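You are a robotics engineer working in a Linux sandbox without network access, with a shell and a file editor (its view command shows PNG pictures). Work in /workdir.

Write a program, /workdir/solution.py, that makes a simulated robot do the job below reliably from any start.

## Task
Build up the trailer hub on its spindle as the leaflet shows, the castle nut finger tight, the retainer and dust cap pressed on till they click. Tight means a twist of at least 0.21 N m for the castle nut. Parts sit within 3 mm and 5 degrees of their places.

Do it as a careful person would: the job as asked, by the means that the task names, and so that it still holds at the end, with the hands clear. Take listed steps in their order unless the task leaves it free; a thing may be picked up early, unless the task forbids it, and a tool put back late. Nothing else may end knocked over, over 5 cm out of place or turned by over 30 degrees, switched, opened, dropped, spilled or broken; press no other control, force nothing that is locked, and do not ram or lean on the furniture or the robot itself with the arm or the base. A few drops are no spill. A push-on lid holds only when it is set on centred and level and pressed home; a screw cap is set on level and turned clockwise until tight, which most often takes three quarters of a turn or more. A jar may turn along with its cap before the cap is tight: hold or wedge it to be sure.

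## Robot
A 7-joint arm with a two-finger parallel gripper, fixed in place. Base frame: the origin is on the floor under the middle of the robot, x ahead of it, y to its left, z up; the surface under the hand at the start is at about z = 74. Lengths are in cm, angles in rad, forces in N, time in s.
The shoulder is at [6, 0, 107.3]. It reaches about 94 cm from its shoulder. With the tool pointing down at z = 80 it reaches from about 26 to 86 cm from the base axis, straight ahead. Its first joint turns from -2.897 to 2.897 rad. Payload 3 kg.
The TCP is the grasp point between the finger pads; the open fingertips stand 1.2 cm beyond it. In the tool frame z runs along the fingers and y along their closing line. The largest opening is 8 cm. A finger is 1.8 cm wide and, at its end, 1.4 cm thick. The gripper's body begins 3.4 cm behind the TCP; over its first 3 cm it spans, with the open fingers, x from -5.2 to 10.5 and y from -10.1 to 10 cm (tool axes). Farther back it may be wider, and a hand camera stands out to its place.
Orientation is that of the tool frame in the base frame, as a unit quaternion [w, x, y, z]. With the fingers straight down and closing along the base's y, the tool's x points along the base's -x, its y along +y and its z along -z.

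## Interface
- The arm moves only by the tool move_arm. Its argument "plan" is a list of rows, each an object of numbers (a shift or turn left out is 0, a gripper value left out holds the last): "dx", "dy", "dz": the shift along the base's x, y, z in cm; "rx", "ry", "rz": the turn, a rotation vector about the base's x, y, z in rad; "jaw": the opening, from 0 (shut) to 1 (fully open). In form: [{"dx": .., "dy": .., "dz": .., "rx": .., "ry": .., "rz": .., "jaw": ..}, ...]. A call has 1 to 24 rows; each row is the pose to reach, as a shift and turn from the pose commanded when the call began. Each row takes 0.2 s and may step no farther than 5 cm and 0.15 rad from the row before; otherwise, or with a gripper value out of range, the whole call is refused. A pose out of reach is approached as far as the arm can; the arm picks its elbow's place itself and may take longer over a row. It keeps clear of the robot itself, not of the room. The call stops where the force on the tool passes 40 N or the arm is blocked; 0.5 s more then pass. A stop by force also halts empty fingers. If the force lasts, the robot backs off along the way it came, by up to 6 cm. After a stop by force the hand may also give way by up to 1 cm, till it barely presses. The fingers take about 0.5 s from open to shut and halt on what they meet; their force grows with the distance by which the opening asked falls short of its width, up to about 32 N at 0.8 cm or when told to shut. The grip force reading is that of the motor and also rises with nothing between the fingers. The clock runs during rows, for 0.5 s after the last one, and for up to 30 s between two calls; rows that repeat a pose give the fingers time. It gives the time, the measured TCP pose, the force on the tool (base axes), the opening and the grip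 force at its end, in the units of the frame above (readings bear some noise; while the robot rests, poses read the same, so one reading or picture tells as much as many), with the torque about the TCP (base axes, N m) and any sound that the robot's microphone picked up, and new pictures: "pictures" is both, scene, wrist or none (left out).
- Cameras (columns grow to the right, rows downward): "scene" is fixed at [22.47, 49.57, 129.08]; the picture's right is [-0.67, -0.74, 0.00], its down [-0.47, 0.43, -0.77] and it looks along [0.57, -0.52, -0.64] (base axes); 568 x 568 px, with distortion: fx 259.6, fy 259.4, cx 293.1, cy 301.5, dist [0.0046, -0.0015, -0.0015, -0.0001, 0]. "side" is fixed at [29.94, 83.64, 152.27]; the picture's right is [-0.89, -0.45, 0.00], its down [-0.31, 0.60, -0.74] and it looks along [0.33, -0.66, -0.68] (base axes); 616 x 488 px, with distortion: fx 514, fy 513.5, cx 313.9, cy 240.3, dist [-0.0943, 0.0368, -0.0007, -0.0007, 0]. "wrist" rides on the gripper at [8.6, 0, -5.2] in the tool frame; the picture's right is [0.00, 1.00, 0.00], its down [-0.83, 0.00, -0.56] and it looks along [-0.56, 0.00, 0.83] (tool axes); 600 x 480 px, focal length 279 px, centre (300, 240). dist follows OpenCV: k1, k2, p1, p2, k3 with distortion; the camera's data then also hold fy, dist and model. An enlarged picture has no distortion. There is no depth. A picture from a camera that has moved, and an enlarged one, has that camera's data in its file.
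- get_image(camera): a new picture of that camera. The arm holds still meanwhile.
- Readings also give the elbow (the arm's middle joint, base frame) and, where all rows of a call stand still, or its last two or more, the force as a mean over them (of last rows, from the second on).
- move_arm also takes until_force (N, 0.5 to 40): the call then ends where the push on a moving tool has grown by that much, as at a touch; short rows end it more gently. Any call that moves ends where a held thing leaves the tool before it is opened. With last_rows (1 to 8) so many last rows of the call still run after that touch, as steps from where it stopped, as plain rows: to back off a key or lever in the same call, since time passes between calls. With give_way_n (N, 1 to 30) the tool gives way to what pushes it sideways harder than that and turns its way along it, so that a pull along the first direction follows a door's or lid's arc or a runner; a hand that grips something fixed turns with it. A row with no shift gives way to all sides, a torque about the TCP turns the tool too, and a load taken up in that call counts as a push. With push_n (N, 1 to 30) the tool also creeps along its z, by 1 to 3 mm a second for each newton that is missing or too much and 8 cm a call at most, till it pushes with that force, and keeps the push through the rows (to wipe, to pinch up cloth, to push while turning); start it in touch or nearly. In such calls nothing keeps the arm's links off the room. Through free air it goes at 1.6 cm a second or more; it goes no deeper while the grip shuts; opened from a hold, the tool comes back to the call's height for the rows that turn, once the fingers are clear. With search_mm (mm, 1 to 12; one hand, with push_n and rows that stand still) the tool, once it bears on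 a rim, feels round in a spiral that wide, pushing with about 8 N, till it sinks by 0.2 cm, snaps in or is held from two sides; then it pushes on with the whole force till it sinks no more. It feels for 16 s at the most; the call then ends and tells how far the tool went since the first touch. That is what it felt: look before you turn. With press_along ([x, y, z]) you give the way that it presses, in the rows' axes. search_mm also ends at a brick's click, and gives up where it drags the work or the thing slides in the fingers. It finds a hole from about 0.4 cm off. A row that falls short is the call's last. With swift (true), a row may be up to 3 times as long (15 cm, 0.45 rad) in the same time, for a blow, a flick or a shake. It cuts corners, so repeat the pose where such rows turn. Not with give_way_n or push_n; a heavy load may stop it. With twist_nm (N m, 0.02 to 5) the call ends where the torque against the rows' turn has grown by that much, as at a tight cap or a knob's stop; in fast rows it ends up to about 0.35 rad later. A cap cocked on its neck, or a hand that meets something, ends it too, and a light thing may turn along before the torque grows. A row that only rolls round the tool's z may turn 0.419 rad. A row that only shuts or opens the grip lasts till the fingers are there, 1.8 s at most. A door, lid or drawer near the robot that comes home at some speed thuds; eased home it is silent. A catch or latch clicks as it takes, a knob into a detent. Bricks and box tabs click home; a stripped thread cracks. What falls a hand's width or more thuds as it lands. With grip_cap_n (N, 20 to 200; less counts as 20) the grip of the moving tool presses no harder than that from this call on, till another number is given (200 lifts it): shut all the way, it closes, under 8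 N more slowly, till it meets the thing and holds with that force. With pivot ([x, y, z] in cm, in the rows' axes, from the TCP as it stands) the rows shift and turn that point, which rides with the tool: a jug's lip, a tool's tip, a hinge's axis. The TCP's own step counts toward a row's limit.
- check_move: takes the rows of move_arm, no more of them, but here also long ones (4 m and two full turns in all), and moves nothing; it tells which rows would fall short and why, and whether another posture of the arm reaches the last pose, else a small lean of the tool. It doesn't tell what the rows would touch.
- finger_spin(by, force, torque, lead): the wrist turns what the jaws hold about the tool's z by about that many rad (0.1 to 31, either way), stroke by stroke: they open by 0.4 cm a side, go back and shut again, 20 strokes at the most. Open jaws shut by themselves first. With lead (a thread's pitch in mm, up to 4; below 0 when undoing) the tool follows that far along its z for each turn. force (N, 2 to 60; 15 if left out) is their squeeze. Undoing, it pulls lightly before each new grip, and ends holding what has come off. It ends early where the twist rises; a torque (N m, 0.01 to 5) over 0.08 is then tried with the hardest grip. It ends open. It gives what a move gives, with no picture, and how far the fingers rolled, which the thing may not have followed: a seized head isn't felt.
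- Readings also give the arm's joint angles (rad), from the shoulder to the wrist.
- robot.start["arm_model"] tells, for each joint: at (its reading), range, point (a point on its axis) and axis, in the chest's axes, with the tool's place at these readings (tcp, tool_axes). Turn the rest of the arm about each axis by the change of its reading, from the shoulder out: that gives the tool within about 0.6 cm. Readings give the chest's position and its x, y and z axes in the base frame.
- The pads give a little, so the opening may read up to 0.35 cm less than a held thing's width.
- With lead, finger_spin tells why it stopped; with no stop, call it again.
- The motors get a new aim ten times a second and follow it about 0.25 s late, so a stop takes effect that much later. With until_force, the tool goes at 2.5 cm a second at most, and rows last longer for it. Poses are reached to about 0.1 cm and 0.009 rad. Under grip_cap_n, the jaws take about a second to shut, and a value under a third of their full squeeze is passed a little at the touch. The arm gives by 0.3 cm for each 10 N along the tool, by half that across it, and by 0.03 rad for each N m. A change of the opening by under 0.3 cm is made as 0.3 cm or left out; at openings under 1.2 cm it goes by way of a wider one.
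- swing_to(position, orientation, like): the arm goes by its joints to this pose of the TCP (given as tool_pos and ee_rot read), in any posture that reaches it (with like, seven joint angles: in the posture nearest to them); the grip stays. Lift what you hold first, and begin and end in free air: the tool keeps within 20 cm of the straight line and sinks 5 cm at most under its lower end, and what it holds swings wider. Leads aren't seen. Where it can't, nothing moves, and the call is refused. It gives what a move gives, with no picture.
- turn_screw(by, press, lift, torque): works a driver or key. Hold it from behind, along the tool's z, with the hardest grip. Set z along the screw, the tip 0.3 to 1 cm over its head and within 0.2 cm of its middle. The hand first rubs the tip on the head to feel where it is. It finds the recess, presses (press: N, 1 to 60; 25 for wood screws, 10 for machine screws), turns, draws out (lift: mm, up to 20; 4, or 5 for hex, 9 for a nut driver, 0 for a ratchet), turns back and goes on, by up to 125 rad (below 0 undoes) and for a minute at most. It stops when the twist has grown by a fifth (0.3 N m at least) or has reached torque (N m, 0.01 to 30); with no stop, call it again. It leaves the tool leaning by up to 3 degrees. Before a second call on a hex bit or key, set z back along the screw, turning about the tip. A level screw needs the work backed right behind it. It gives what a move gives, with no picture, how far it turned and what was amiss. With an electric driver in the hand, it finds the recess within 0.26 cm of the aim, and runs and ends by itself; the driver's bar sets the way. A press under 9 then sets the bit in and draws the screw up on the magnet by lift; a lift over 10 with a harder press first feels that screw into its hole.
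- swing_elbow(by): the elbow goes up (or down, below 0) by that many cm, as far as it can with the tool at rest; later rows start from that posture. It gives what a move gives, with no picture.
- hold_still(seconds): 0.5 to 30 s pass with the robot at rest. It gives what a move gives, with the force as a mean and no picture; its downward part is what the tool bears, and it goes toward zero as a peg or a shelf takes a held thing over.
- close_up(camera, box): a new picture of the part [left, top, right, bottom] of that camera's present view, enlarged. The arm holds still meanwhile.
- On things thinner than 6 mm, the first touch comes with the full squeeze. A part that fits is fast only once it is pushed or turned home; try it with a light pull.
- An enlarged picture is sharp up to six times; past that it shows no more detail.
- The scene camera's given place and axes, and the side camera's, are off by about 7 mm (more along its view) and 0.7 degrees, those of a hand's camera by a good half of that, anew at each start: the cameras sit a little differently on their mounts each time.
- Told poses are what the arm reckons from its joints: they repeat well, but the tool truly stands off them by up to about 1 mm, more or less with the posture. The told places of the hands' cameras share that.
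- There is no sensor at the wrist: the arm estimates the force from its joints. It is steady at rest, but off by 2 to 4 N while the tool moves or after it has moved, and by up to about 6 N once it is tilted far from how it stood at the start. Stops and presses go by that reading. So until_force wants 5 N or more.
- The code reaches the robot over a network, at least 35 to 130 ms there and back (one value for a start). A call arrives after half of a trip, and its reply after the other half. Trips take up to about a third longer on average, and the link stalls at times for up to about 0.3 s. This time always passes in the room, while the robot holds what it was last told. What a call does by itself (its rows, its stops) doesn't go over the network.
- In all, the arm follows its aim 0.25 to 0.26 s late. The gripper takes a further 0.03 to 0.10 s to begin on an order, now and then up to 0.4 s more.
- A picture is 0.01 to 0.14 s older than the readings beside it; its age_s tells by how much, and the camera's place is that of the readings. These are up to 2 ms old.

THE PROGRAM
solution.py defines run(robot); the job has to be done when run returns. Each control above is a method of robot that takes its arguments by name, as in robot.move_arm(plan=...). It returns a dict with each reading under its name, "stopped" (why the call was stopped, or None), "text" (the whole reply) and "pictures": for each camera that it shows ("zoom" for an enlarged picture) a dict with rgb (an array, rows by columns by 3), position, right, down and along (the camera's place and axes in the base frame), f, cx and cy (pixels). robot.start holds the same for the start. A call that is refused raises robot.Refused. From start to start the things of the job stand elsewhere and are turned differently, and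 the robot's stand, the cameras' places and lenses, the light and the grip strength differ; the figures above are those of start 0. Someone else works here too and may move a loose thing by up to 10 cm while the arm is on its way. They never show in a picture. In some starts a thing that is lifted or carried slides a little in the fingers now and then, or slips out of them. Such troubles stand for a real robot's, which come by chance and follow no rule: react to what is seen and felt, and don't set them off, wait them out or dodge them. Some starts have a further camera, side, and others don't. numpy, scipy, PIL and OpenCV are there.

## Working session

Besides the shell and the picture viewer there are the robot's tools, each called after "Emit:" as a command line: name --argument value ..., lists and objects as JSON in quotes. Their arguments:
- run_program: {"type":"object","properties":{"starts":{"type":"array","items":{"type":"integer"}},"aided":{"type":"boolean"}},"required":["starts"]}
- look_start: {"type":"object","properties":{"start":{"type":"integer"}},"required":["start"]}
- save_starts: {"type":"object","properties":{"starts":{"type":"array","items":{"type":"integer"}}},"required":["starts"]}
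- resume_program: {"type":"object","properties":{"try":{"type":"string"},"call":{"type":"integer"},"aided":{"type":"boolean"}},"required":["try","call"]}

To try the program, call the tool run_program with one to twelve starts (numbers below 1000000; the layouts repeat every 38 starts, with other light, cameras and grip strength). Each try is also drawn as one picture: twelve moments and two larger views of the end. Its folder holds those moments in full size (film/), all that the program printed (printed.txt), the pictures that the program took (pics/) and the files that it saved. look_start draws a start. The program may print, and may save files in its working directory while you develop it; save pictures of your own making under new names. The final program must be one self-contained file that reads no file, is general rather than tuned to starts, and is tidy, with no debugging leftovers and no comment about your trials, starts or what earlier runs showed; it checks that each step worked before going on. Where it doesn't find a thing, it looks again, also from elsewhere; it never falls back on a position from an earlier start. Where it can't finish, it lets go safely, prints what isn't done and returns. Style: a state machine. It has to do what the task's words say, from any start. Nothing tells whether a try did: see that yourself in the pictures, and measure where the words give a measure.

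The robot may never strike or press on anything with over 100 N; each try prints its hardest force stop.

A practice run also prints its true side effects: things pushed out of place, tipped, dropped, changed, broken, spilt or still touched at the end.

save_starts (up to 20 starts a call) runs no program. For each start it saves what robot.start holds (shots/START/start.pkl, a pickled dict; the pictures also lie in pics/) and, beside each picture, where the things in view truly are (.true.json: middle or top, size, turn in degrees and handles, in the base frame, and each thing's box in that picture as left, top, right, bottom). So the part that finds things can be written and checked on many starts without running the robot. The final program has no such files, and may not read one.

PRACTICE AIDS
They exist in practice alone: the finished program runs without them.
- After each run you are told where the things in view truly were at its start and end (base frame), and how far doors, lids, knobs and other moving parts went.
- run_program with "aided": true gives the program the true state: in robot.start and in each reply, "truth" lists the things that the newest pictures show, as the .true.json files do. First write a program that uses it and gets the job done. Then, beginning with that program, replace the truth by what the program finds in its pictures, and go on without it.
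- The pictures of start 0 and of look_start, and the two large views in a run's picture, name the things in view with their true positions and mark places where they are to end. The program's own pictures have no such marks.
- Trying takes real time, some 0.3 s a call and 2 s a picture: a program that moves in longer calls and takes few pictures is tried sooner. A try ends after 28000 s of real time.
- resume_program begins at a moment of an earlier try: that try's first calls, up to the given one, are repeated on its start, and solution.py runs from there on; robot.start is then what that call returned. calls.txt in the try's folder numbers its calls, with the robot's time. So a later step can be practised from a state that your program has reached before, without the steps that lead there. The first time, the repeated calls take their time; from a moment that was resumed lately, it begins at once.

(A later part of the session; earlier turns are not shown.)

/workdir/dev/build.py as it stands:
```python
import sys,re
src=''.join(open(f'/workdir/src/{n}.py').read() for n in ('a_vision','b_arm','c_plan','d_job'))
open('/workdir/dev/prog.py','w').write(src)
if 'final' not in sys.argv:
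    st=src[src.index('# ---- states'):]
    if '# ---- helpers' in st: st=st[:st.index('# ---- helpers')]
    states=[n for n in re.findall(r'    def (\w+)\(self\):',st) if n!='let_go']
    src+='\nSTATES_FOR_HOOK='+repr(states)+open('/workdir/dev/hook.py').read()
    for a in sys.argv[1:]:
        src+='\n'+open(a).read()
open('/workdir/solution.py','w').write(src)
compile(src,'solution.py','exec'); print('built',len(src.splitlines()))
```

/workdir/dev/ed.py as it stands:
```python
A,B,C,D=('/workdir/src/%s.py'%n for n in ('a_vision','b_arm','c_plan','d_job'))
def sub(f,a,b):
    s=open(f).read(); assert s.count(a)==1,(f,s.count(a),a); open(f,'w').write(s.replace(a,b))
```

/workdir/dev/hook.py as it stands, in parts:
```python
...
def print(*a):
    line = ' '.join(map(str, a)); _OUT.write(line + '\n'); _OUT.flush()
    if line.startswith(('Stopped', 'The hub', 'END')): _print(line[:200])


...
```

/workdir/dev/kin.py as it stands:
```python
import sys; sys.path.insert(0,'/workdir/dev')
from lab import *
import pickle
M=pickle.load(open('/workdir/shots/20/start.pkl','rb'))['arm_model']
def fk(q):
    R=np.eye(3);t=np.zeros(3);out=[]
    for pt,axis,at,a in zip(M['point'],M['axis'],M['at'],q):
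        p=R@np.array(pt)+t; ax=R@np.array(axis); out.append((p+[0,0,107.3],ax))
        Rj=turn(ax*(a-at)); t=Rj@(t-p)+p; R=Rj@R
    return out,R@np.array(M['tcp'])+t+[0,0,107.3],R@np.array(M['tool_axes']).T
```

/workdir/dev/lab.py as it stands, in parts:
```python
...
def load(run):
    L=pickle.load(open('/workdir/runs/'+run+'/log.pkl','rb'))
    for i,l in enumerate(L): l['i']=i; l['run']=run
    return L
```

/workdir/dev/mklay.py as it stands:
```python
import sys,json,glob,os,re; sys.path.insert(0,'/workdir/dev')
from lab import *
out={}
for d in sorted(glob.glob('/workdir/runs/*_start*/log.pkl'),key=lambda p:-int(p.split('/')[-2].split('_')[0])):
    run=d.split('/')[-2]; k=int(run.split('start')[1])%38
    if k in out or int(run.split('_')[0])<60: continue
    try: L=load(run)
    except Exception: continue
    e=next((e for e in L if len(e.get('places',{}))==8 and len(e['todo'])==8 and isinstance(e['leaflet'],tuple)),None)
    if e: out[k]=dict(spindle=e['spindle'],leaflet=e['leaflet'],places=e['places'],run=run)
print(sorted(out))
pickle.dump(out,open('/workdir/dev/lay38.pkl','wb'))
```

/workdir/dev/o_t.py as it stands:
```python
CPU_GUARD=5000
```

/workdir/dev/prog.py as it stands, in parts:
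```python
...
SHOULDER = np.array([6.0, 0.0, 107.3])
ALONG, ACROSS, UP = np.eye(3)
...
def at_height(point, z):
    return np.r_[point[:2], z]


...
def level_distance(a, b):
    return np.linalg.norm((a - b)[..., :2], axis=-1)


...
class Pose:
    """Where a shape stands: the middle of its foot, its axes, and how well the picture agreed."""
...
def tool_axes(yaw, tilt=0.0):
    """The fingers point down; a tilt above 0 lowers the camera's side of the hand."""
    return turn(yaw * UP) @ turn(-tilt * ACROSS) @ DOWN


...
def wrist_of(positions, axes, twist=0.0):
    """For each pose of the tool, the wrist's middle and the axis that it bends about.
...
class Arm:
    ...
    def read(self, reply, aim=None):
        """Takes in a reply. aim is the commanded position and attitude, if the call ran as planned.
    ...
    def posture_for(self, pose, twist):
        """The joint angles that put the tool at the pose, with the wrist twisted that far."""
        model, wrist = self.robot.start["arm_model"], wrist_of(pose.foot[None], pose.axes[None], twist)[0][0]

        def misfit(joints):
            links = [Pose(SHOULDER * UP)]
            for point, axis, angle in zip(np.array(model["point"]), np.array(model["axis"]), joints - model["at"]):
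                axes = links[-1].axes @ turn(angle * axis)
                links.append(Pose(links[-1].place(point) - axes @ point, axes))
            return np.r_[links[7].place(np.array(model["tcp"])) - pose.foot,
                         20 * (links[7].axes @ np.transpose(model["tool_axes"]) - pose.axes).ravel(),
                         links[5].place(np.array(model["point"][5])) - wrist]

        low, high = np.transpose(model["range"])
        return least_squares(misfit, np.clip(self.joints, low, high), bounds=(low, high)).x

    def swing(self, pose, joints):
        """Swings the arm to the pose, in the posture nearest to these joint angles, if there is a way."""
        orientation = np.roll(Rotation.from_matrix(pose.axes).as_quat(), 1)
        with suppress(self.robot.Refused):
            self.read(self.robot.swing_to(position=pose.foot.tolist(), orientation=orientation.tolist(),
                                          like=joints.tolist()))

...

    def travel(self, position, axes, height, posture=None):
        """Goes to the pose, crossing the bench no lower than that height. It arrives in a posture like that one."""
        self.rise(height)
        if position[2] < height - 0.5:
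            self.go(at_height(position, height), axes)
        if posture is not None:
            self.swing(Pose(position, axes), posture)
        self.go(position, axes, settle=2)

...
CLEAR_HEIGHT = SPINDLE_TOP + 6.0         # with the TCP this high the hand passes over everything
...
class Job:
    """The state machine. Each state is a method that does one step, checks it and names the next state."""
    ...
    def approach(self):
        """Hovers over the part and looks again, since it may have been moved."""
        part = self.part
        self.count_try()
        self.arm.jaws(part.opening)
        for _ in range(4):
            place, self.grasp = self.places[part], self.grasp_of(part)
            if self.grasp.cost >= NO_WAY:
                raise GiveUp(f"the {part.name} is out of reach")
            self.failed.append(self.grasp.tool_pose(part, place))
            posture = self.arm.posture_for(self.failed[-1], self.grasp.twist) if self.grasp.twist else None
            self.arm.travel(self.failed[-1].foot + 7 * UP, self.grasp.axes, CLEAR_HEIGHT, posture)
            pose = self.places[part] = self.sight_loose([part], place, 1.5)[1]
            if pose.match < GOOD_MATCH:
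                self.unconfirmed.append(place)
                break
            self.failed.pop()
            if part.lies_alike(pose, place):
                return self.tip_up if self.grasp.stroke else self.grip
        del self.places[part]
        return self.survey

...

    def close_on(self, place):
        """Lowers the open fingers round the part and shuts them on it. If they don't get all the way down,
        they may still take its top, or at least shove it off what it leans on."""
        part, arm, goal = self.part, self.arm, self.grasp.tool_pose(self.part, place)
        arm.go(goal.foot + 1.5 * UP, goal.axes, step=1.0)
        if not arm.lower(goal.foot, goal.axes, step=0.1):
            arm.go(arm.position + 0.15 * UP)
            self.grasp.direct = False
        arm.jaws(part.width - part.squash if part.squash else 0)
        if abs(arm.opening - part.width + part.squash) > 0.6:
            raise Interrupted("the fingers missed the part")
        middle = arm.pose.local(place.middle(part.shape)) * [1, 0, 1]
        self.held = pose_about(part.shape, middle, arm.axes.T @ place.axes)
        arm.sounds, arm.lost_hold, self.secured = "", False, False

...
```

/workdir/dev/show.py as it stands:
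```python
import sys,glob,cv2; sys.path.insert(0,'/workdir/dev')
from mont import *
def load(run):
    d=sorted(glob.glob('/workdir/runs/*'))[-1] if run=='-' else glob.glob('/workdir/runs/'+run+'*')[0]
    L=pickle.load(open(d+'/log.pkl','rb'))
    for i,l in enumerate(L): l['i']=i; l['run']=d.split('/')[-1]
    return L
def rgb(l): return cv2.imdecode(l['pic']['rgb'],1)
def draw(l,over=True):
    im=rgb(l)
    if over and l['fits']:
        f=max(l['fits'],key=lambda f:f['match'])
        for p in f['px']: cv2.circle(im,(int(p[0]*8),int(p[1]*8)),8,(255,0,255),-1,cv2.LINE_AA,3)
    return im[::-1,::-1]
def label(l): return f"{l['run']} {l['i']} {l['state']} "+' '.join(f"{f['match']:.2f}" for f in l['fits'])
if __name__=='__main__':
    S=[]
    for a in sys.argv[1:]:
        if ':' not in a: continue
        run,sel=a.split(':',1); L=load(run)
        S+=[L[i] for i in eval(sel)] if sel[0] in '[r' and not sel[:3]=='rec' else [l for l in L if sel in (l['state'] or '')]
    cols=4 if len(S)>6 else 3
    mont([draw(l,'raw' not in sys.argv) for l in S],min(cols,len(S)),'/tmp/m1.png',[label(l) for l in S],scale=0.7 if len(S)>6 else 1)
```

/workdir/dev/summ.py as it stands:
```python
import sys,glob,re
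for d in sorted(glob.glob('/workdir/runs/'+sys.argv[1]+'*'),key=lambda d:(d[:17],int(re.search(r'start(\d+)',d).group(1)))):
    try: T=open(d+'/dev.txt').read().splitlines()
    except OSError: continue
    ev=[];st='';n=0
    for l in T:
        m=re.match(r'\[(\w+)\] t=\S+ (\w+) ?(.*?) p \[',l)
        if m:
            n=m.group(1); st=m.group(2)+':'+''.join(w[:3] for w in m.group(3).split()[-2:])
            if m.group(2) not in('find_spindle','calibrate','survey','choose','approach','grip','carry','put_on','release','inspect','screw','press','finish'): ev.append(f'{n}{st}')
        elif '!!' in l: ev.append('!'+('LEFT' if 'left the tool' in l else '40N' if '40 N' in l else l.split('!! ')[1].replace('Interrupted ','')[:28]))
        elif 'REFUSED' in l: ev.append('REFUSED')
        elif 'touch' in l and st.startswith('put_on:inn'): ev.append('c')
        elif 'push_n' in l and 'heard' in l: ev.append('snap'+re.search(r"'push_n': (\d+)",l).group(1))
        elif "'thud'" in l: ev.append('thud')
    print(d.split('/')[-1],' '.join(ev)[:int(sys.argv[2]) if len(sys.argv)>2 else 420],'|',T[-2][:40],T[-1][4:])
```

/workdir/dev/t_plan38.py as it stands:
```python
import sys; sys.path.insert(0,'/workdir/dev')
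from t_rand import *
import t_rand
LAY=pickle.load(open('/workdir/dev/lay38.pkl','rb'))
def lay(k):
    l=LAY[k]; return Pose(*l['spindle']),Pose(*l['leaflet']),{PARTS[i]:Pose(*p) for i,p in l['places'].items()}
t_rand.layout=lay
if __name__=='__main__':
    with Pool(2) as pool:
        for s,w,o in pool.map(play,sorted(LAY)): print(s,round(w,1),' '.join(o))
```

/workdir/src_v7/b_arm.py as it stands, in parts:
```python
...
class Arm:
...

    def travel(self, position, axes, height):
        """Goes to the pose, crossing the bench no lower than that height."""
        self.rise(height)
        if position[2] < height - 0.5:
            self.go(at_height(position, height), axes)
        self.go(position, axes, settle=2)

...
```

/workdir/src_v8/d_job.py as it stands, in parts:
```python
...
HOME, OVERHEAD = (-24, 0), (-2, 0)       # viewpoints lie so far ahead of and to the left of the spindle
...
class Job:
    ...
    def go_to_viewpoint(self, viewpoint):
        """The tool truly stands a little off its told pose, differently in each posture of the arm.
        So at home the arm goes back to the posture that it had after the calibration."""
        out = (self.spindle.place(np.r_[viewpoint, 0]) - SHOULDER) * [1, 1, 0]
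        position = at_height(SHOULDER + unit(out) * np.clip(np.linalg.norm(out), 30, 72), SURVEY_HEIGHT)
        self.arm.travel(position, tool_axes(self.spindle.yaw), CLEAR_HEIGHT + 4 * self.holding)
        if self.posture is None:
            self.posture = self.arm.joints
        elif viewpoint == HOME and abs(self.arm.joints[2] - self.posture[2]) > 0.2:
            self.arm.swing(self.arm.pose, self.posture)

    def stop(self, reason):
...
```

```bash
cd /workdir; cat > /tmp/e4.py <<'E'
import sys; sys.path.insert(0,'/workdir/dev')
from ed import *
sub(B,'''    def travel(self, position, axes, height, posture=None):
        """Goes to the pose, crossing the bench no lower than that height. It arrives in a posture like that one."""''','''    def travel(self, position, axes, height):
        """Goes to the pose, crossing the bench no lower than that height."""''')
sub(B,'''        if posture is not None:
            self.swing(Pose(position, axes), posture)
''','')
sub(B,'''        """The joint angles that put the tool at the pose, with the wrist twisted that far."""''','''        """The joint angles, near the present ones, that put the tool at the pose with the wrist twisted that far."""''')
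sub(D,'''            posture = self.arm.posture_for(self.failed[-1], self.grasp.twist) if self.grasp.twist else None
            self.arm.travel(self.failed[-1].foot + 7 * UP, self.grasp.axes, CLEAR_HEIGHT, posture)''',
'''            self.hover_over(self.failed[-1], self.grasp.twist)''')
sub(D,'''    def close_on(self, place):''','''    def hover_over(self, hand, twist):
        """Goes to a little above that pose of the tool. To twist the wrist, the arm comes down by its joints."""
        above = Pose(hand.foot + 7 * UP, hand.axes)
        self.arm.travel(at_height(hand.foot, CLEAR_HEIGHT) if twist else above.foot, hand.axes, CLEAR_HEIGHT)
        if twist:
            self.arm.swing(above, self.arm.posture_for(hand, twist))

    def close_on(self, place):''')
E
python /tmp/e4.py; python dev/build.py final; cat > /tmp/t.py <<'E'
import sys; sys.path.insert(0,'/workdir/dev')
from kin import *
def psi_of(q):
    o,p,R=fk(q); W=o[5][0]; Wm=wrist_of(p[None],R[None])[0][0]; K=p-20.7*R[:,2]
    return np.arctan2(np.cross(K-Wm,K-W)@R[:,2],(K-Wm)@(K-W))
for run in ('117_start181','117_start219','117_start307','117_start68'):
    for l in load(run):
        if (l['state'] or '').startswith(('grip','approach')) and level_distance(np.array(l['p']),SHOULDER)>82:
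            q=l['joints']['joint angles']; print(run,l['state'],l['p'],np.array(q),'psi %.2f'%psi_of(q))
E
python /tmp/t.py; python dev/mklay.py; sed -i 's/sorted(LAY))/[k for k in sorted(LAY) if k>=int(sys.argv[1])])/' dev/t_plan38.py; python dev/t_plan38.py 28
```

```text
built 1641
117_start181 approach inner bearing [90.22, 24.18, 82.34] [-0.12  1.39  0.68  0.93 -1.32  0.32 -2.48] psi -0.66
117_start181 grip inner bearing [90.35, 23.9, 77.0] [-0.06  1.54  0.67  0.76 -1.28  0.29 -2.56] psi -0.59
117_start181 approach nut retainer [84.44, 31.17, 82.46] [-0.04  1.42  1.    0.85 -1.28  0.99 -2.47] psi -0.36
117_start181 grip nut retainer [84.75, 30.92, 77.06] [ 0.04  1.54  0.96  0.7  -1.26  0.94 -2.52] psi -0.31
117_start219 approach inner bearing [90.17, 24.1, 82.33] [-0.16  1.42  0.78  0.93 -1.45  0.35 -2.45] psi -0.70
117_start219 grip inner bearing [90.3, 24.07, 76.74] [-0.09  1.58  0.77  0.74 -1.41  0.32 -2.54] psi -0.61
117_start219 approach nut retainer [84.45, 31.16, 82.37] [ 0.47  1.22 -0.13  0.85 -0.08  0.8   0.64] psi -0.03
117_start219 grip nut retainer [84.49, 31.21, 76.81] [ 0.46  1.39 -0.13  0.68 -0.08  0.81  0.65] psi -0.02
117_start307 approach castle nut [79.61, 46.58, 82.71] [ 0.76  1.28 -0.42  0.87  0.98  0.62 -0.9 ] psi 0.36
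117_start307 grip castle nut [79.85, 46.48, 77.25] [ 0.71  1.46 -0.4   0.67  0.95  0.61 -0.86] psi 0.29
117_start68 approach dust cap [82.81, 31.6, 83.48] [-0.01  1.39  0.99  0.83 -1.16  1.11 -2.53] psi -0.32
117_start68 grip dust cap [83.02, 31.56, 77.86] [ 0.06  1.5   0.95  0.69 -1.15  1.06 -2.59] psi -0.27
[0, 1, 2, 3, 4, 10, 11, 12, 13, 14, 15, 16, 17, 20, 21, 22, 23, 24, 25, 26, 27, 28, 29, 30, 31, 32, 33, 34, 35, 36, 37]
28 2.0 
29 -0.1 inner(t-0.78 r-0.1 TW-0.50@88 leaf[-6. -7.] sp[18. -1.])> outer(t-0.00 r2.2)> nut(t-0.00 r3.6)> retainer(t-0.33 r0.9 TW0.25)>
30 0.9 nut(t-0.00 r0.9)>
31 1.5 inner(t0.12 r2.0)> washer(t-0.00 r2.8)>
32 2.0 inner(t0.22 r3.0)> retainer(t-0.00 r2.5)> hub(t0.12 r5.9)>
33 2.0 cap(t-0.22 r2.7)> hub(t0.12 r9.6)>
34 1.3 nut(t0.42 r1.3)>
35 1.5 seal(t0.12 r2.8)>
36 1.2 nut(t-0.00 r1.8)>
37 0.8 retainer(t-0.00 r2.1)>
```

```bash
cd /workdir; python dev/build.py dev/o_t.py; rm -rf src_v8; cp -r src src_v8
```

```text
built 1767
```

Emit:
run_program --starts '[257,295,106,345,233,234,235,236,237,245,246,247]'

```text
start 257: the program ran to its end; ended at 650 s after 312 calls; force stops 0; side effects: none; picture: runs/118_start257/film.png
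truly, at the start (base frame, cm): grease seal middle [59.3, 51.3, 74.4], turned -107.0 degrees; taper bearing middle [90.7, 24.1, 74.7], turned 152.0 degrees; wheel hub middle [58.6, 29.4, 78.0], turned 11.0 degrees; taper bearing middle [65.8, 14.9, 74.8], turned 128.0 degrees; spindle washer middle [57.0, 1.2, 75.7], turned 59.0 degrees; castle nut middle [77.2, 13.5, 74.9], turned -178.0 degrees; nut retainer middle [85.0, 31.1, 74.5], turned -113.0 degrees; dust cap middle [73.0, 40.9, 75.6], turned 15.0 degrees; washer rest middle [57.0, 1.2, 74.8], turned -31.0 degrees
truly, at the end (base frame, cm): grease seal middle [73.0, 25.0, 78.2], turned -145.0 degrees; taper bearing middle [73.0, 25.0, 79.5], turned -45.0 degrees; wheel hub middle [73.0, 25.0, 82.4], turned 20.0 degrees; taper bearing middle [73.0, 25.0, 85.0], turned 59.0 degrees; spindle washer middle [73.0, 25.0, 85.9], turned 111.0 degrees; castle nut middle [73.0, 25.0, 86.9], turned 99.0 degrees; nut retainer middle [73.0, 25.0, 88.0], turned -84.0 degrees; dust cap middle [73.0, 25.0, 87.4], turned 95.0 degrees; leaflet middle [105.7, 31.6, 87.3], turned -89.0 degrees
The hub is built up.
END t 649.8 calls 312 pictures 78 cpu 60

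start 295: the program ran to its end; ended at 632 s after 310 calls; force stops 0; side effects: none; picture: runs/118_start295/film.png
truly, at the start (base frame, cm): grease seal middle [59.3, 51.4, 74.4], turned -107.0 degrees; taper bearing middle [90.7, 24.1, 74.7], turned 152.0 degrees; wheel hub middle [58.6, 29.4, 78.0], turned 12.0 degrees; taper bearing middle [65.8, 14.9, 74.8], turned 128.0 degrees; spindle washer middle [57.0, 1.3, 75.7], turned 59.0 degrees; castle nut middle [77.2, 13.5, 74.9], turned -178.0 degrees; nut retainer middle [85.0, 31.2, 74.5], turned -113.0 degrees; dust cap middle [73.0, 40.9, 75.6], turned 15.0 degrees; washer rest middle [57.0, 1.3, 74.8], turned -31.0 degrees
truly, at the end (base frame, cm): grease seal middle [73.0, 25.0, 78.2], turned -125.0 degrees; taper bearing middle [73.0, 25.0, 79.5], turned -18.0 degrees; wheel hub middle [73.0, 25.0, 82.4], turned 19.0 degrees; taper bearing middle [73.0, 25.1, 85.0], turned 64.0 degrees; spindle washer middle [73.0, 25.0, 85.9], turned 110.0 degrees; castle nut middle [73.0, 25.0, 86.9], turned 135.0 degrees; nut retainer middle [73.0, 25.0, 88.0], turned -159.0 degrees; dust cap middle [73.0, 25.1, 87.5], turned 94.0 degrees; leaflet middle [105.6, 31.6, 87.3], turned -89.0 degrees
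The hub is built up.
END t 631.8 calls 310 pictures 77 cpu 54

start 106: the program ran to its end; ended at 513 s after 249 calls; force stops 0; side effects: none; picture: runs/118_start106/film.png
truly, at the start (base frame, cm): grease seal middle [51.5, 28.8, 74.4], turned 27.0 degrees; taper bearing middle [65.3, 48.5, 74.7], turned -43.0 degrees; wheel hub middle [46.1, 57.2, 78.0], turned -114.0 degrees; taper bearing middle [74.7, 17.4, 74.8], turned 72.0 degrees; spindle washer middle [74.7, 8.9, 75.7], turned 83.0 degrees; castle nut middle [60.1, 38.7, 74.9], turned -126.0 degrees; nut retainer middle [63.4, 10.4, 74.5], turned 173.0 degrees; dust cap middle [82.9, 31.5, 75.6], turned -156.0 degrees
truly, at the end (base frame, cm): grease seal middle [68.0, 35.0, 78.2], turned 23.0 degrees; taper bearing middle [68.0, 35.0, 79.5], turned -67.0 degrees; wheel hub middle [68.0, 35.0, 82.4], turned -149.0 degrees; taper bearing middle [67.9, 35.0, 85.0], turned 22.0 degrees; spindle washer middle [68.0, 35.0, 85.9], turned 122.0 degrees; castle nut middle [68.0, 35.0, 86.9], turned -110.0 degrees; nut retainer middle [68.0, 35.0, 88.0], turned -166.0 degrees; dust cap middle [68.0, 35.0, 87.4], turned 44.0 degrees; leaflet middle [100.6, 42.7, 87.3], turned -87.0 degrees; washer rest middle [74.7, 8.9, 74.8], turned -7.0 degrees
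The hub is built up.
END t 513.4 calls 248 pictures 65 cpu 49

start 345: the program ran to its end; ended at 632 s after 303 calls; force stops 0; side effects: none; picture: runs/118_start345/film.png
truly, at the start (base frame, cm): grease seal middle [26.3, 52.5, 74.4], turned 145.0 degrees; taper bearing middle [45.5, 38.4, 74.7], turned -41.0 degrees; wheel hub middle [42.9, 67.7, 78.0], turned 139.0 degrees; taper bearing middle [61.6, 29.0, 74.8], turned 113.0 degrees; spindle washer middle [78.9, 23.4, 75.7], turned 103.0 degrees; castle nut middle [80.2, 47.1, 74.9], turned -51.0 degrees; nut retainer middle [53.2, 33.1, 74.5], turned -17.0 degrees; dust cap middle [70.0, 35.1, 75.6], turned -154.0 degrees
truly, at the end (base frame, cm): grease seal middle [58.7, 44.5, 78.2], turned 123.0 degrees; taper bearing middle [58.7, 44.5, 79.5], turned -45.0 degrees; wheel hub middle [58.7, 44.5, 82.4], turned 135.0 degrees; taper bearing middle [58.7, 44.5, 85.0], turned 83.0 degrees; spindle washer middle [58.7, 44.6, 85.9], turned 131.0 degrees; castle nut middle [58.7, 44.5, 86.9], turned 115.0 degrees; nut retainer middle [58.7, 44.5, 88.0], turned -42.0 degrees; dust cap middle [58.7, 44.5, 87.4], turned 142.0 degrees; leaflet middle [82.2, 67.3, 87.3], turned -44.0 degrees
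The hub is built up.
END t 632.2 calls 303 pictures 80 cpu 90

start 233: the program ran to its end; ended at 553 s after 270 calls; force stops 0; side effects: none; picture: runs/118_start233/film.png
truly, at the start (base frame, cm): grease seal middle [57.5, 43.0, 74.4], turned -35.0 degrees; taper bearing middle [74.3, 48.8, 74.7], turned 77.0 degrees; wheel hub middle [72.7, 35.7, 78.0], turned 163.0 degrees; taper bearing middle [47.2, 4.4, 74.8], turned 101.0 degrees; spindle washer middle [56.7, -8.5, 75.7], turned 71.0 degrees; castle nut middle [60.9, -19.3, 74.9], turned 131.0 degrees; nut retainer middle [80.3, 10.0, 74.5], turned 48.0 degrees; dust cap middle [48.6, 19.0, 75.6], turned -47.0 degrees
truly, at the end (base frame, cm): grease seal middle [63.0, 20.0, 78.2], turned -45.0 degrees; taper bearing middle [63.0, 20.0, 79.5], turned 90.0 degrees; wheel hub middle [63.0, 20.0, 82.4], turned 103.0 degrees; taper bearing middle [63.0, 20.0, 85.0], turned 109.0 degrees; spindle washer middle [63.0, 20.1, 85.9], turned 104.0 degrees; castle nut middle [63.0, 20.0, 86.9], turned 97.0 degrees; nut retainer middle [63.0, 20.0, 88.0], turned 59.0 degrees; dust cap middle [63.0, 20.0, 87.4], turned -52.0 degrees; leaflet middle [95.4, 11.1, 87.3], turned -87.0 degrees
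The hub is built up.
END t 552.9 calls 270 pictures 70 cpu 50

start 234: the program ran to its end; ended at 480 s after 221 calls; force stops 0; side effects: none; picture: runs/118_start234/film.png
truly, at the start (base frame, cm): grease seal middle [51.2, 0.3, 74.4], turned -120.0 degrees; taper bearing middle [47.9, 11.5, 74.7], turned 131.0 degrees; wheel hub middle [72.1, 15.4, 78.0], turned -30.0 degrees; taper bearing middle [58.2, -12.4, 74.8], turned 113.0 degrees; spindle washer middle [69.0, -21.1, 75.7], turned 89.0 degrees; castle nut middle [47.1, -34.0, 74.9], turned 157.0 degrees; nut retainer middle [76.3, -3.0, 74.5], turned 161.0 degrees; dust cap middle [43.5, -9.2, 75.6], turned 177.0 degrees
truly, at the end (base frame, cm): grease seal middle [63.0, 0.0, 78.2], turned -106.0 degrees; taper bearing middle [63.0, 0.0, 79.5], turned 113.0 degrees; wheel hub middle [63.0, 0.0, 82.4], turned 0.0 degrees; taper bearing middle [63.0, 0.0, 85.0], turned 45.0 degrees; spindle washer middle [63.1, 0.0, 85.9], turned 91.0 degrees; castle nut middle [63.0, 0.0, 86.9], turned -171.0 degrees; nut retainer middle [63.0, 0.0, 88.0], turned -16.0 degrees; dust cap middle [63.0, 0.0, 87.4], turned -169.0 degrees; washer rest middle [69.0, -21.1, 74.8], turned -1.0 degrees; leaflet middle [94.1, -7.6, 87.3], turned -93.0 degrees
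The hub is built up.
END t 480.0 calls 221 pictures 59 cpu 43

start 235: the program ran to its end; ended at 540 s after 250 calls; force stops 0; side effects: none; picture: runs/118_start235/film.png
truly, at the start (base frame, cm): grease seal middle [78.2, 26.1, 74.4], turned -131.0 degrees; taper bearing middle [53.8, 26.1, 74.7], turned 103.0 degrees; wheel hub middle [68.1, 54.2, 78.0], turned 124.0 degrees; taper bearing middle [74.7, 16.8, 74.8], turned 113.0 degrees; spindle washer middle [60.8, 0.6, 75.7], turned 100.0 degrees; castle nut middle [63.8, 12.8, 74.9], turned 110.0 degrees; nut retainer middle [51.3, 11.0, 74.5], turned -78.0 degrees; dust cap middle [71.0, 6.3, 75.6], turned 71.0 degrees; washer rest middle [60.8, 0.6, 74.8], turned 10.0 degrees
truly, at the end (base frame, cm): grease seal middle [68.0, 30.0, 78.2], turned 72.0 degrees; taper bearing middle [68.0, 30.0, 79.5], turned 95.0 degrees; wheel hub middle [68.0, 30.0, 82.4], turned 114.0 degrees; taper bearing middle [68.0, 30.0, 85.0], turned 33.0 degrees; spindle washer middle [68.0, 30.0, 85.9], turned 119.0 degrees; castle nut middle [68.0, 30.0, 86.9], turned 92.0 degrees; nut retainer middle [68.0, 30.0, 88.0], turned -67.0 degrees; dust cap middle [68.0, 30.0, 87.5], turned 91.0 degrees; leaflet middle [97.5, 24.9, 87.3], turned -89.0 degrees
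The hub is built up.
END t 539.7 calls 250 pictures 65 cpu 51

start 236: the program ran to its end; ended at 503 s after 244 calls; force stops 0; side effects: none; picture: runs/118_start236/film.png
truly, at the start (base frame, cm): grease seal middle [52.7, 11.4, 74.4], turned -64.0 degrees; taper bearing middle [55.0, 28.3, 74.7], turned 18.0 degrees; wheel hub middle [70.4, 41.4, 78.0], turned -16.0 degrees; taper bearing middle [52.9, -3.3, 74.8], turned 120.0 degrees; spindle washer middle [57.0, -21.9, 75.7], turned 120.0 degrees; castle nut middle [61.1, -4.2, 74.9], turned 19.0 degrees; nut retainer middle [69.3, -26.5, 74.5], turned -132.0 degrees; dust cap middle [70.0, -10.8, 75.6], turned 87.0 degrees; washer rest middle [57.0, -21.9, 74.8], turned 30.0 degrees
truly, at the end (base frame, cm): grease seal middle [63.0, 10.0, 78.2], turned -57.0 degrees; taper bearing middle [63.0, 10.0, 79.5], turned 0.0 degrees; wheel hub middle [63.0, 10.0, 82.4], turned -80.0 degrees; taper bearing middle [63.0, 10.0, 85.0], turned 108.0 degrees; spindle washer middle [62.9, 10.0, 85.9], turned 102.0 degrees; castle nut middle [63.0, 10.0, 86.9], turned -33.0 degrees; nut retainer middle [63.0, 10.0, 88.0], turned -97.0 degrees; dust cap middle [63.0, 10.0, 87.4], turned 106.0 degrees; leaflet middle [92.3, 0.3, 87.3], turned -90.0 degrees
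The hub is built up.
END t 503.4 calls 244 pictures 65 cpu 45

start 237: the program ran to its end; ended at 610 s after 237 calls; force stops 0; side effects: none; picture: runs/118_start237/film.png
truly, at the start (base frame, cm): grease seal middle [74.2, 26.7, 74.4], turned 87.0 degrees; taper bearing middle [48.6, 57.9, 74.7], turned -169.0 degrees; wheel hub middle [70.1, 47.0, 78.0], turned -163.0 degrees; taper bearing middle [53.9, 15.1, 74.8], turned 56.0 degrees; spindle washer middle [51.2, 4.9, 75.7], turned 75.0 degrees; castle nut middle [75.5, 19.5, 74.9], turned -138.0 degrees; nut retainer middle [39.4, 20.1, 74.5], turned -133.0 degrees; dust cap middle [63.0, 16.7, 75.6], turned 153.0 degrees; washer rest middle [51.2, 4.9, 74.8], turned -15.0 degrees
truly, at the end (base frame, cm): grease seal middle [63.0, 30.0, 78.2], turned -22.0 degrees; taper bearing middle [63.0, 30.0, 79.5], turned 158.0 degrees; wheel hub middle [63.0, 30.0, 82.4], turned -159.0 degrees; taper bearing middle [63.0, 30.0, 85.0], turned 102.0 degrees; spindle washer middle [63.0, 30.0, 85.9], turned 110.0 degrees; castle nut middle [63.0, 30.0, 86.9], turned 113.0 degrees; nut retainer middle [63.0, 30.0, 88.0], turned -137.0 degrees; dust cap middle [63.0, 30.0, 87.4], turned 104.0 degrees; leaflet middle [94.9, 36.2, 87.3], turned -94.0 degrees; washer rest middle [51.2, 4.9, 74.8], turned -15.0 degrees
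The hub is built up.
END t 610.4 calls 237 pictures 64 cpu 47

start 245: the program ran to its end; ended at 579 s after 272 calls; force stops 0; side effects: none; picture: runs/118_start245/film.png
truly, at the start (base frame, cm): grease seal middle [44.2, 42.7, 74.4], turned 52.0 degrees; taper bearing middle [74.1, 55.8, 74.7], turned 160.0 degrees; wheel hub middle [72.3, 36.4, 78.0], turned -109.0 degrees; taper bearing middle [49.6, 17.8, 74.8], turned 110.0 degrees; spindle washer middle [67.9, 5.0, 75.7], turned 106.0 degrees; castle nut middle [49.6, 31.7, 74.9], turned -158.0 degrees; nut retainer middle [47.6, 3.2, 74.5], turned -28.0 degrees; dust cap middle [67.9, 21.6, 75.6], turned -107.0 degrees
truly, at the end (base frame, cm): grease seal middle [63.0, 35.0, 78.2], turned 74.0 degrees; taper bearing middle [63.0, 35.0, 79.5], turned 0.0 degrees; wheel hub middle [63.0, 35.0, 82.4], turned 121.0 degrees; taper bearing middle [63.0, 35.0, 85.0], turned 113.0 degrees; spindle washer middle [63.0, 35.0, 85.9], turned 126.0 degrees; castle nut middle [63.0, 35.0, 86.9], turned -130.0 degrees; nut retainer middle [63.0, 35.0, 88.0], turned -12.0 degrees; dust cap middle [63.0, 35.0, 87.4], turned -155.0 degrees; leaflet middle [95.2, 34.2, 87.3], turned -90.0 degrees
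The hub is built up.
END t 578.6 calls 272 pictures 73 cpu 58

start 246: the program ran to its end; ended at 904 s after 415 calls; force stops 0; side effects: none; picture: runs/118_start246/film.png
truly, at the start (base frame, cm): grease seal middle [54.3, -1.5, 74.4], turned -167.0 degrees; taper bearing middle [59.0, 29.6, 74.7], turned 52.0 degrees; wheel hub middle [76.6, 20.8, 78.0], turned -166.0 degrees; taper bearing middle [42.2, -15.9, 74.8], turned 53.0 degrees; spindle washer middle [44.7, -31.8, 75.7], turned 76.0 degrees; castle nut middle [67.3, 1.2, 74.9], turned 101.0 degrees; nut retainer middle [77.1, -16.4, 74.5], turned 8.0 degrees; dust cap middle [64.7, -36.4, 75.6], turned -134.0 degrees; washer rest middle [44.7, -31.8, 74.8], turned -14.0 degrees
truly, at the end (base frame, cm): grease seal middle [63.0, -10.0, 78.2], turned -162.0 degrees; taper bearing middle [63.0, -10.0, 79.5], turned 23.0 degrees; wheel hub middle [63.0, -10.0, 82.4], turned 170.0 degrees; taper bearing middle [63.0, -10.0, 85.0], turned 120.0 degrees; spindle washer middle [63.1, -10.0, 85.9], turned 86.0 degrees; castle nut middle [63.0, -10.0, 86.9], turned -174.0 degrees; nut retainer middle [63.0, -10.0, 88.0], turned 8.0 degrees; dust cap middle [63.0, -10.0, 87.4], turned -112.0 degrees; leaflet middle [93.8, -18.4, 87.3], turned -91.0 degrees
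The hub is built up.
END t 904.4 calls 415 pictures 114 cpu 317

start 247: the program ran to its end; ended at 527 s after 261 calls; force stops 0; side effects: none; picture: runs/118_start247/film.png
truly, at the start (base frame, cm): grease seal middle [68.0, 38.6, 74.4], turned 10.0 degrees; taper bearing middle [59.1, 20.1, 74.7], turned 85.0 degrees; wheel hub middle [72.4, 18.3, 78.0], turned -57.0 degrees; taper bearing middle [67.1, -14.6, 74.8], turned 104.0 degrees; spindle washer middle [58.3, -24.3, 75.7], turned 94.0 degrees; castle nut middle [55.7, 7.7, 74.9], turned -90.0 degrees; nut retainer middle [68.3, -38.4, 74.5], turned -141.0 degrees; dust cap middle [75.7, 0.5, 75.6], turned 152.0 degrees; washer rest middle [58.3, -24.3, 74.8], turned 4.0 degrees
truly, at the end (base frame, cm): grease seal middle [63.0, 0.0, 78.2], turned -35.0 degrees; taper bearing middle [63.0, 0.0, 79.5], turned 90.0 degrees; wheel hub middle [63.0, 0.0, 82.4], turned -90.0 degrees; taper bearing middle [63.0, 0.0, 85.0], turned 18.0 degrees; spindle washer middle [63.0, 0.0, 85.9], turned 94.0 degrees; castle nut middle [63.0, 0.0, 86.9], turned -42.0 degrees; nut retainer middle [63.0, 0.0, 88.0], turned -108.0 degrees; dust cap middle [63.0, -0.1, 87.4], turned -163.0 degrees; leaflet middle [94.3, 1.6, 87.3], turned -89.0 degrees; washer rest middle [58.3, -24.3, 74.8], turned 4.0 degrees
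The hub is built up.
END t 527.0 calls 261 pictures 67 cpu 48
```

```bash
cd /workdir; python dev/summ.py 118 700; for d in runs/118_start*; do grep -H -E "twist -?0\.[1-9]|blocked|REFUSED" $d/dev.txt | cut -c1-210; done; sed -i "s/for run in ('117.*/for run in runs('118_*'):/" /tmp/t.py; python /tmp/t.py | grep grip
```

```text
118_start106 16find_leaflet:gresea c 89set_down:casnut snap20 REFUSED snap10 | The hub is built up. t 513.4 calls 248 pictures 65 cpu 49
118_start233 16find_leaflet:gresea 64set_down:whehub 85set_down:innbea c snap30 snap20 | The hub is built up. t 552.9 calls 270 pictures 70 cpu 50
118_start234 16find_leaflet:gresea snap30 snap20 | The hub is built up. t 480.0 calls 221 pictures 59 cpu 43
118_start235 16find_leaflet:gresea c 95set_down:whehub snap30 snap20 | The hub is built up. t 539.7 calls 250 pictures 65 cpu 51
118_start236 16find_leaflet:gresea c c 160set_down:casnut snap20 snap20 | The hub is built up. t 503.4 calls 244 pictures 65 cpu 45
118_start237 16find_leaflet:gresea !the part isn't there 108recover:outbea snap30 snap10 | The hub is built up. t 610.4 calls 237 pictures 64 cpu 47
118_start245 16find_leaflet:gresea 73set_down:innbea !LEFT 74recover:innbea 92set_down:innbea snap30 snap20 | The hub is built up. t 578.6 calls 272 pictures 73 cpu 58
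118_start246 16find_leaflet:gresea thud !LEFT 75recover:innbea 113set_down:casnut 135set_down:nutret !LEFT 180recover:outbea thud !LEFT 197recover:outbea 222set_down:outbea thud !LEFT 288recover:casnut !LEFT 304recover:casnut !LEFT 320recover:casnut !LEFT 336recover:casnut snap30 snap20 | The hub is built up. t 904.4 calls 415 pictures 114 cpu 317
118_start247 16find_leaflet:gresea 87set_down:casnut 109set_down:duscap snap20 snap20 | The hub is built up. t 527.0 calls 261 pictures 67 cpu 48
118_start257 16find_leaflet:gresea 65set_down:innbea 119set_down:outbea 141set_down:casnut 162set_down:nutret snap20 snap10 | The hub is built up. t 649.8 calls 312 pictures 78 cpu 60
118_start295 16find_leaflet:gresea 65set_down:innbea c 113set_down:outbea 134set_down:casnut 156set_down:nutret snap20 snap10 | The hub is built up. t 631.8 calls 310 pictures 77 cpu 54
118_start345 16find_leaflet:gresea 153set_down:duscap 175set_down:casnut thud !LEFT 177recover:casnut 197set_down:casnut thud !LEFT 199recover:casnut 217set_down:casnut snap20 snap20 | The hub is built up. t 632.2 calls 303 pictures 80 cpu 90
runs/118_start106/dev.txt:    grasp roll 2.88 tilt -0.22 shift [0.  0.  0.8] cost 8.0 direct True twist 0.25 q [ 0.78  1.34 -0.85  0.85  0.88  1.02 -3.13]
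runs/118_start106/dev.txt:   REFUSED swing_to it found no way there; nothing moved
runs/118_start257/dev.txt:    grasp roll -3.14 tilt -0.78 shift [-0.37 -0.1   0.54] cost 24.3 direct False twist -0.5 q [-0.07  1.35  0.56  0.95 -1.19  0.26 -2.5 ]
runs/118_start295/dev.txt:    grasp roll 3.14 tilt -0.78 shift [-0.37 -0.1   0.54] cost 23.8 direct False twist -0.5 q [-0.07  1.35  0.56  0.94 -1.19  0.27 -2.49]
runs/118_start345/dev.txt:    grasp roll 0.38 tilt 0.58 shift [-0.47 -0.65  0.91] cost 14.9 direct False twist 0.25 q [ 0.76  1.28 -0.43  0.87  0.99  0.63 -0.91]
118_start106 grip dust cap [82.93, 31.43, 77.88] [ 0.72  1.45 -0.81  0.74  0.87  0.97 -3.09] psi 0.24
118_start233 grip inner bearing [74.52, 48.88, 76.68] [ 0.6   1.29  0.03  0.87 -0.04  0.65  0.01] psi -0.02
118_start235 grip wheel hub [68.05, 54.13, 81.74] [ 0.58  1.3   0.35  0.7  -0.4   1.07  0.23] psi -0.11
118_start245 grip inner bearing [73.74, 55.7, 76.85] [ 0.74  1.44 -0.1   0.71 -0.79  0.45 -1.91] psi -0.30
118_start245 grip inner bearing [73.72, 55.62, 76.87] [ 0.74  1.43 -0.09  0.72 -0.82  0.44 -1.89] psi -0.31
118_start257 grip inner bearing [90.38, 23.99, 76.71] [-0.01  1.52  0.55  0.75 -1.15  0.25 -2.57] psi -0.56
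118_start257 grip nut retainer [84.6, 31.1, 76.82] [ 0.41  1.3  -0.03  0.86 -0.33  0.64  0.79] psi -0.13
118_start295 grip inner bearing [90.22, 24.04, 76.81] [-0.02  1.51  0.55  0.77 -1.16  0.24 -2.57] psi -0.58
118_start295 grip nut retainer [84.58, 30.36, 76.79] [ 0.26  1.38  0.16  0.71  0.23  0.8  -1.04] psi 0.07
118_start345 grip castle nut [79.88, 46.34, 77.19] [ 0.71  1.46 -0.41  0.68  0.96  0.61 -0.86] psi 0.30
```

```bash
cd /workdir; grep -c REFUSED runs/1[01]*/dev.txt | grep -v ":0"; grep -B8 -A14 REFUSED runs/118_start106/dev.txt | cut -c1-200; cat > /tmp/t2.py <<'E'
import sys; sys.path.insert(0,'/workdir/dev')
from lab import *
for run in ('118_start106','117_start68'):
  L=load(run)
  for l in [next(x for x in L if (x['state'] or '').startswith('find_leaf'))]+L[-6:]: print(l['state'],l['p'],l['joints']['joint angles'])
E
python /tmp/t2.py
```

```text
runs/117_start68/dev.txt:1
runs/118_start106/dev.txt:1
[217] t=457.8 survey nut retainer p [67.91 34.89 93.87] op 5.6
[219] t=460.6 choose nut retainer p [ 43.92  34.79 109.8 ] op 5.6
[219] t=460.6 approach dust cap p [ 43.92  34.79 109.8 ] op 5.6
    fit[61] CAP [82.92 31.44 74.01] tilt 0.0 m 1.00 
    grasp roll 2.88 tilt -0.22 shift [0.  0.  0.8] cost 8.0 direct True twist 0.25 q [ 0.78  1.34 -0.85  0.85  0.88  1.02 -3.13]
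[224] t=472.5 grip dust cap p [82.78 31.6  83.45] op 6.71
    fit[62] CAP [82.92 31.45 73.97] tilt 0.0 m 0.95 
[230] t=483.2 carry dust cap p [82.88 31.5  78.41] op 4.63 held [-0.51  0.    2.38] [ 0.22 -0.   -0.98]
   REFUSED swing_to it found no way there; nothing moved
    fit[63] CAP [68.29 35.11 90.  ] tilt 12.1 m 0.93 
[238] t=497.4 put_on dust cap p [67.95 34.95 92.45] op 4.61 held [-0.37 -0.02  2.45] [ 0.21 -0.   -0.98]
      240 move_arm {'until_force': 6} p [68.09, 35.04, 88.56] F [0.0, -0.4, -0.8] op 4.61 {"row 15: touch; the commanded pose now lies on the row's line, as far
[240] t=503.1 press dust cap p [68.09 35.04 88.56] op 4.61 held [-0.37 -0.02  2.45] [ 0.21 -0.   -0.98]
      241 move_arm {'push_n': 10, 'press_along': [0, 0, -1], 'give_way_n': 3} p [68.06, 35.01, 88.22] F [-4.6, -2.8, 10.6] op 4.61 {'heard': 'snap'}
      242 move_arm {'push_n': 1, 'press_along': [0, 0, -1], 'give_way_n': 3} p [68.06, 35.01, 88.22] F [-0.7, -1.3, 1.0] op 4.61 {}
[242] t=507.4 release dust cap p [68.06 35.01 88.22] op 4.61 held [-0.37 -0.02  2.45] [ 0.21 -0.   -0.98]
[244] t=509.4 inspect dust cap p [68.07 35.02 88.09] op 7.01
    fit[64] CAP [67.93 34.92 85.73] tilt 0.1 m 0.89 
[247] t=511.7 finish dust cap p [67.94 34.96 94.04] op 7.01
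The hub is built up.
END t 513.4 calls 248 pictures 65 cpu 49
find_leaflet grease seal [43.99, 34.89, 110.01] [0.677, -0.117, 0.063, 2.129, 0.009, 1.127, 0.733]
inspect nut retainer [67.91, 34.89, 93.87] [0.417, 0.639, 0.12, 1.491, -0.08, 1.023, 0.051]
survey nut retainer [43.92, 34.79, 109.8] [0.545, -0.12, 0.19, 2.136, 0.028, 1.124, 0.721]
approach dust cap [82.78, 31.6, 83.45] [0.782, 1.337, -0.853, 0.846, 0.883, 1.019, -3.126]
grip dust cap [82.93, 31.43, 77.88] [0.723, 1.447, -0.806, 0.74, 0.867, 0.97, -3.093]
carry dust cap [67.95, 34.95, 92.45] [1.311, 1.112, -1.215, 1.436, 1.049, 1.316, -0.489]
inspect dust cap [67.94, 34.96, 94.04] [1.299, 1.066, -1.197, 1.426, 0.998, 1.325, -0.464]
find_leaflet grease seal [44.01, 34.96, 110.01] [0.876, -0.113, -0.127, 2.124, -0.017, 1.133, 0.757]
inspect nut retainer [67.98, 34.98, 94.09] [0.653, 0.639, -0.175, 1.492, 0.122, 1.019, -0.07]
survey nut retainer [43.97, 34.94, 109.99] [0.88, -0.115, -0.131, 2.126, -0.014, 1.133, 0.75]
approach dust cap [82.81, 31.6, 83.48] [-0.012, 1.391, 0.995, 0.829, -1.162, 1.108, -2.534]
grip dust cap [83.02, 31.56, 77.86] [0.058, 1.504, 0.953, 0.695, -1.154, 1.056, -2.587]
carry dust cap [68.07, 34.97, 92.4] [-0.134, 0.885, 0.892, 1.459, -0.719, 1.141, 0.367]
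inspect dust cap [68.06, 35.04, 94.2] [-0.108, 0.838, 0.857, 1.452, -0.661, 1.154, 0.342]
```

```bash
cd /workdir; cat > /tmp/e5.py <<'E'
import sys; sys.path.insert(0,'/workdir/dev')
from ed import *
sub(D,'''        elif viewpoint == HOME and abs(self.arm.joints[2] - self.posture[2]) > 0.2:
            self.arm.swing(self.arm.pose, self.posture)
''','''        for _ in range(3 if viewpoint == HOME else 0):
            way, pose = self.posture - self.arm.joints, Pose(position, tool_axes(self.spindle.yaw))
            if abs(way[2]) > 0.2:        # in one long swing the tool would stray too far
                self.arm.swing(pose, self.arm.joints + way * min(0.7 / abs(way[2]), 1))
''')
E
python /tmp/e5.py; python dev/build.py dev/o_t.py; grep -n "def go_to_viewpoint" -A16 src/d_job.py
```

```text
built 1769
620:    def go_to_viewpoint(self, viewpoint):
621-        """The tool truly stands a little off its told pose, differently in each posture of the arm.
622-        So at home the arm goes back to the posture that it had after the calibration."""
623-        out = (self.spindle.place(np.r_[viewpoint, 0]) - SHOULDER) * [1, 1, 0]
624-        position = at_height(SHOULDER + unit(out) * np.clip(np.linalg.norm(out), 30, 72), SURVEY_HEIGHT)
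625-        self.arm.travel(position, tool_axes(self.spindle.yaw), CLEAR_HEIGHT + 4 * self.holding)
626-        if self.posture is None:
627-            self.posture = self.arm.joints
628-        for _ in range(3 if viewpoint == HOME else 0):
629-            way, pose = self.posture - self.arm.joints, Pose(position, tool_axes(self.spindle.yaw))
630-            if abs(way[2]) > 0.2:        # in one long swing the tool would stray too far
631-                self.arm.swing(pose, self.arm.joints + way * min(0.7 / abs(way[2]), 1))
632-
633-    def stop(self, reason):
634-        """Puts down what is held, takes the hand away and tells what isn't done."""
635-        with suppress(Exception):
636-            if self.holding:
```

Emit:
run_program --starts '[106]'

```text
start 106: the program ran to its end; ended at 509 s after 249 calls; force stops 0; side effects: none; picture: runs/119_start106/film.png
truly, at the start (base frame, cm): grease seal middle [51.5, 28.8, 74.4], turned 27.0 degrees; taper bearing middle [65.3, 48.5, 74.7], turned -43.0 degrees; wheel hub middle [46.1, 57.2, 78.0], turned -114.0 degrees; taper bearing middle [74.7, 17.4, 74.8], turned 72.0 degrees; spindle washer middle [74.7, 8.9, 75.7], turned 83.0 degrees; castle nut middle [60.1, 38.7, 74.9], turned -126.0 degrees; nut retainer middle [63.4, 10.4, 74.5], turned 173.0 degrees; dust cap middle [82.9, 31.5, 75.6], turned -156.0 degrees
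truly, at the end (base frame, cm): grease seal middle [68.0, 35.0, 78.2], turned 24.0 degrees; taper bearing middle [68.0, 35.0, 79.5], turned -67.0 degrees; wheel hub middle [67.9, 35.0, 82.4], turned -150.0 degrees; taper bearing middle [67.9, 35.0, 85.0], turned 22.0 degrees; spindle washer middle [68.0, 35.0, 85.9], turned 121.0 degrees; castle nut middle [68.0, 35.0, 86.9], turned -71.0 degrees; nut retainer middle [68.0, 35.0, 88.0], turned -167.0 degrees; dust cap middle [67.9, 35.0, 87.4], turned 46.0 degrees; leaflet middle [100.6, 42.7, 87.3], turned -87.0 degrees; washer rest middle [74.7, 8.9, 74.8], turned -7.0 degrees
The hub is built up.
END t 508.7 calls 246 pictures 64 cpu 43
```

```bash
cd /workdir; tail -28 runs/119_start106/dev.txt | cut -c1-200 | head -18; sed -i "s/for run in (.*/for run in ('119_start106',):/" /tmp/t2.py; python /tmp/t2.py; tail -22 runs/119_start106/calls.txt
```

```text
      209 move_arm {'push_n': 20, 'press_along': [0, 0, -1], 'give_way_n': 3} p [67.91, 34.95, 88.71] F [-2.7, 0.3, 20.4] op 3.11 {'heard': 'snap'}
      210 move_arm {'push_n': 1, 'press_along': [0, 0, -1], 'give_way_n': 3} p [67.91, 34.95, 88.71] F [1.3, 3.9, 1.0] op 3.11 {}
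[210] t=449.2 release nut retainer p [67.91 34.95 88.71] op 3.11 held [ 0.02 -0.04  1.36] [-0. -0. -1.]
[212] t=450.9 inspect nut retainer p [67.84 34.88 88.5 ] op 5.61
    fit[58] RETAINER [67.88 34.93 87.5 ] tilt 0.3 m 0.92 
[215] t=453.0 survey nut retainer p [67.9  34.96 94.07] op 5.61
[217] t=455.7 choose nut retainer p [ 44.    34.9  109.98] op 5.61
[217] t=455.7 approach dust cap p [ 44.    34.9  109.98] op 5.61
    fit[60] CAP [82.92 31.45 74.01] tilt 0.0 m 1.00 
    grasp roll 2.88 tilt -0.22 shift [0.  0.  0.8] cost 8.0 direct True twist 0.25 q [ 0.79  1.34 -0.86  0.85  0.89  1.02 -3.13]
[222] t=467.2 grip dust cap p [82.74 31.68 83.48] op 6.71
    fit[61] CAP [82.94 31.45 73.96] tilt 0.0 m 0.98 
[228] t=477.6 carry dust cap p [82.94 31.48 78.43] op 4.65 held [-0.57 -0.    2.33] [ 0.22  0.   -0.98]
   REFUSED swing_to it found no way there; nothing moved
   REFUSED swing_to it found no way there; nothing moved
   REFUSED swing_to it found no way there; nothing moved
    fit[62] CAP [68.37 35.19 90.04] tilt 12.6 m 0.90 
[236] t=492.1 put_on dust cap p [67.95 34.99 92.41] op 4.63 held [-0.47 -0.03  2.37] [ 0.22 -0.01 -0.98]
find_leaflet grease seal [43.96, 34.84, 109.97] [0.681, -0.115, 0.059, 2.128, 0.007, 1.134, 0.733]
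inspect nut retainer [67.9, 34.96, 94.07] [0.414, 0.635, 0.129, 1.494, -0.094, 1.018, 0.056]
survey nut retainer [44.0, 34.9, 109.98] [0.536, -0.117, 0.199, 2.126, 0.03, 1.133, 0.714]
approach dust cap [82.74, 31.68, 83.48] [0.787, 1.339, -0.862, 0.85, 0.89, 1.019, -3.128]
grip dust cap [82.95, 31.36, 77.85] [0.723, 1.449, -0.813, 0.74, 0.874, 0.97, -3.096]
carry dust cap [67.95, 34.99, 92.41] [1.302, 1.096, -1.196, 1.435, 1.028, 1.307, -0.483]
inspect dust cap [67.9, 34.97, 94.11] [1.302, 1.066, -1.199, 1.428, 1.0, 1.323, -0.469]
225 471.4 s move_arm
226 475.2 s move_arm
227 476.7 s move_arm
228 477.6 s move_arm
229 479.2 s move_arm
230 483.9 s move_arm
231 485.2 s move_arm
232 486.2 s move_arm
233 488.5 s move_arm
234 490.7 s move_arm
235 492.1 s move_arm
236 492.1 s close_up
237 493.9 s move_arm
238 497.7 s move_arm
239 499.8 s move_arm
240 502.0 s move_arm
241 503.0 s move_arm
242 503.9 s move_arm
243 504.9 s move_arm
244 506.2 s move_arm
245 506.3 s close_up
246 508.7 s move_arm
```

```bash
cd /workdir; cat > /tmp/o_x.py <<'E'
def _x(self):
    a=self.arm; post=np.array([0.681, -0.115, 0.059, 2.128, 0.007, 1.134, 0.733])
    _print('now',a.position,a.joints,a.opening)
    pose=a.pose
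    for name,p,j in (('same',pose,a.joints),('0.1',pose,a.joints+0.1*(post-a.joints)),('0.3',pose,a.joints+0.3*(post-a.joints)),('all',pose,post),('up',Pose(pose.foot+5*UP,pose.axes),post),('all',pose,post)):
        o=np.roll(Rotation.from_matrix(p.axes).as_quat(),1)
        try:
            r=a.read(self.robot.swing_to(position=p.foot.tolist(),orientation=o.tolist(),like=j.tolist())); _print(name,a.position,a.joints)
        except self.robot.Refused as e: _print(name,'refused',e)
Job.find_spindle=_x
E
python dev/build.py /tmp/o_x.py
```

```text
built 1778
```

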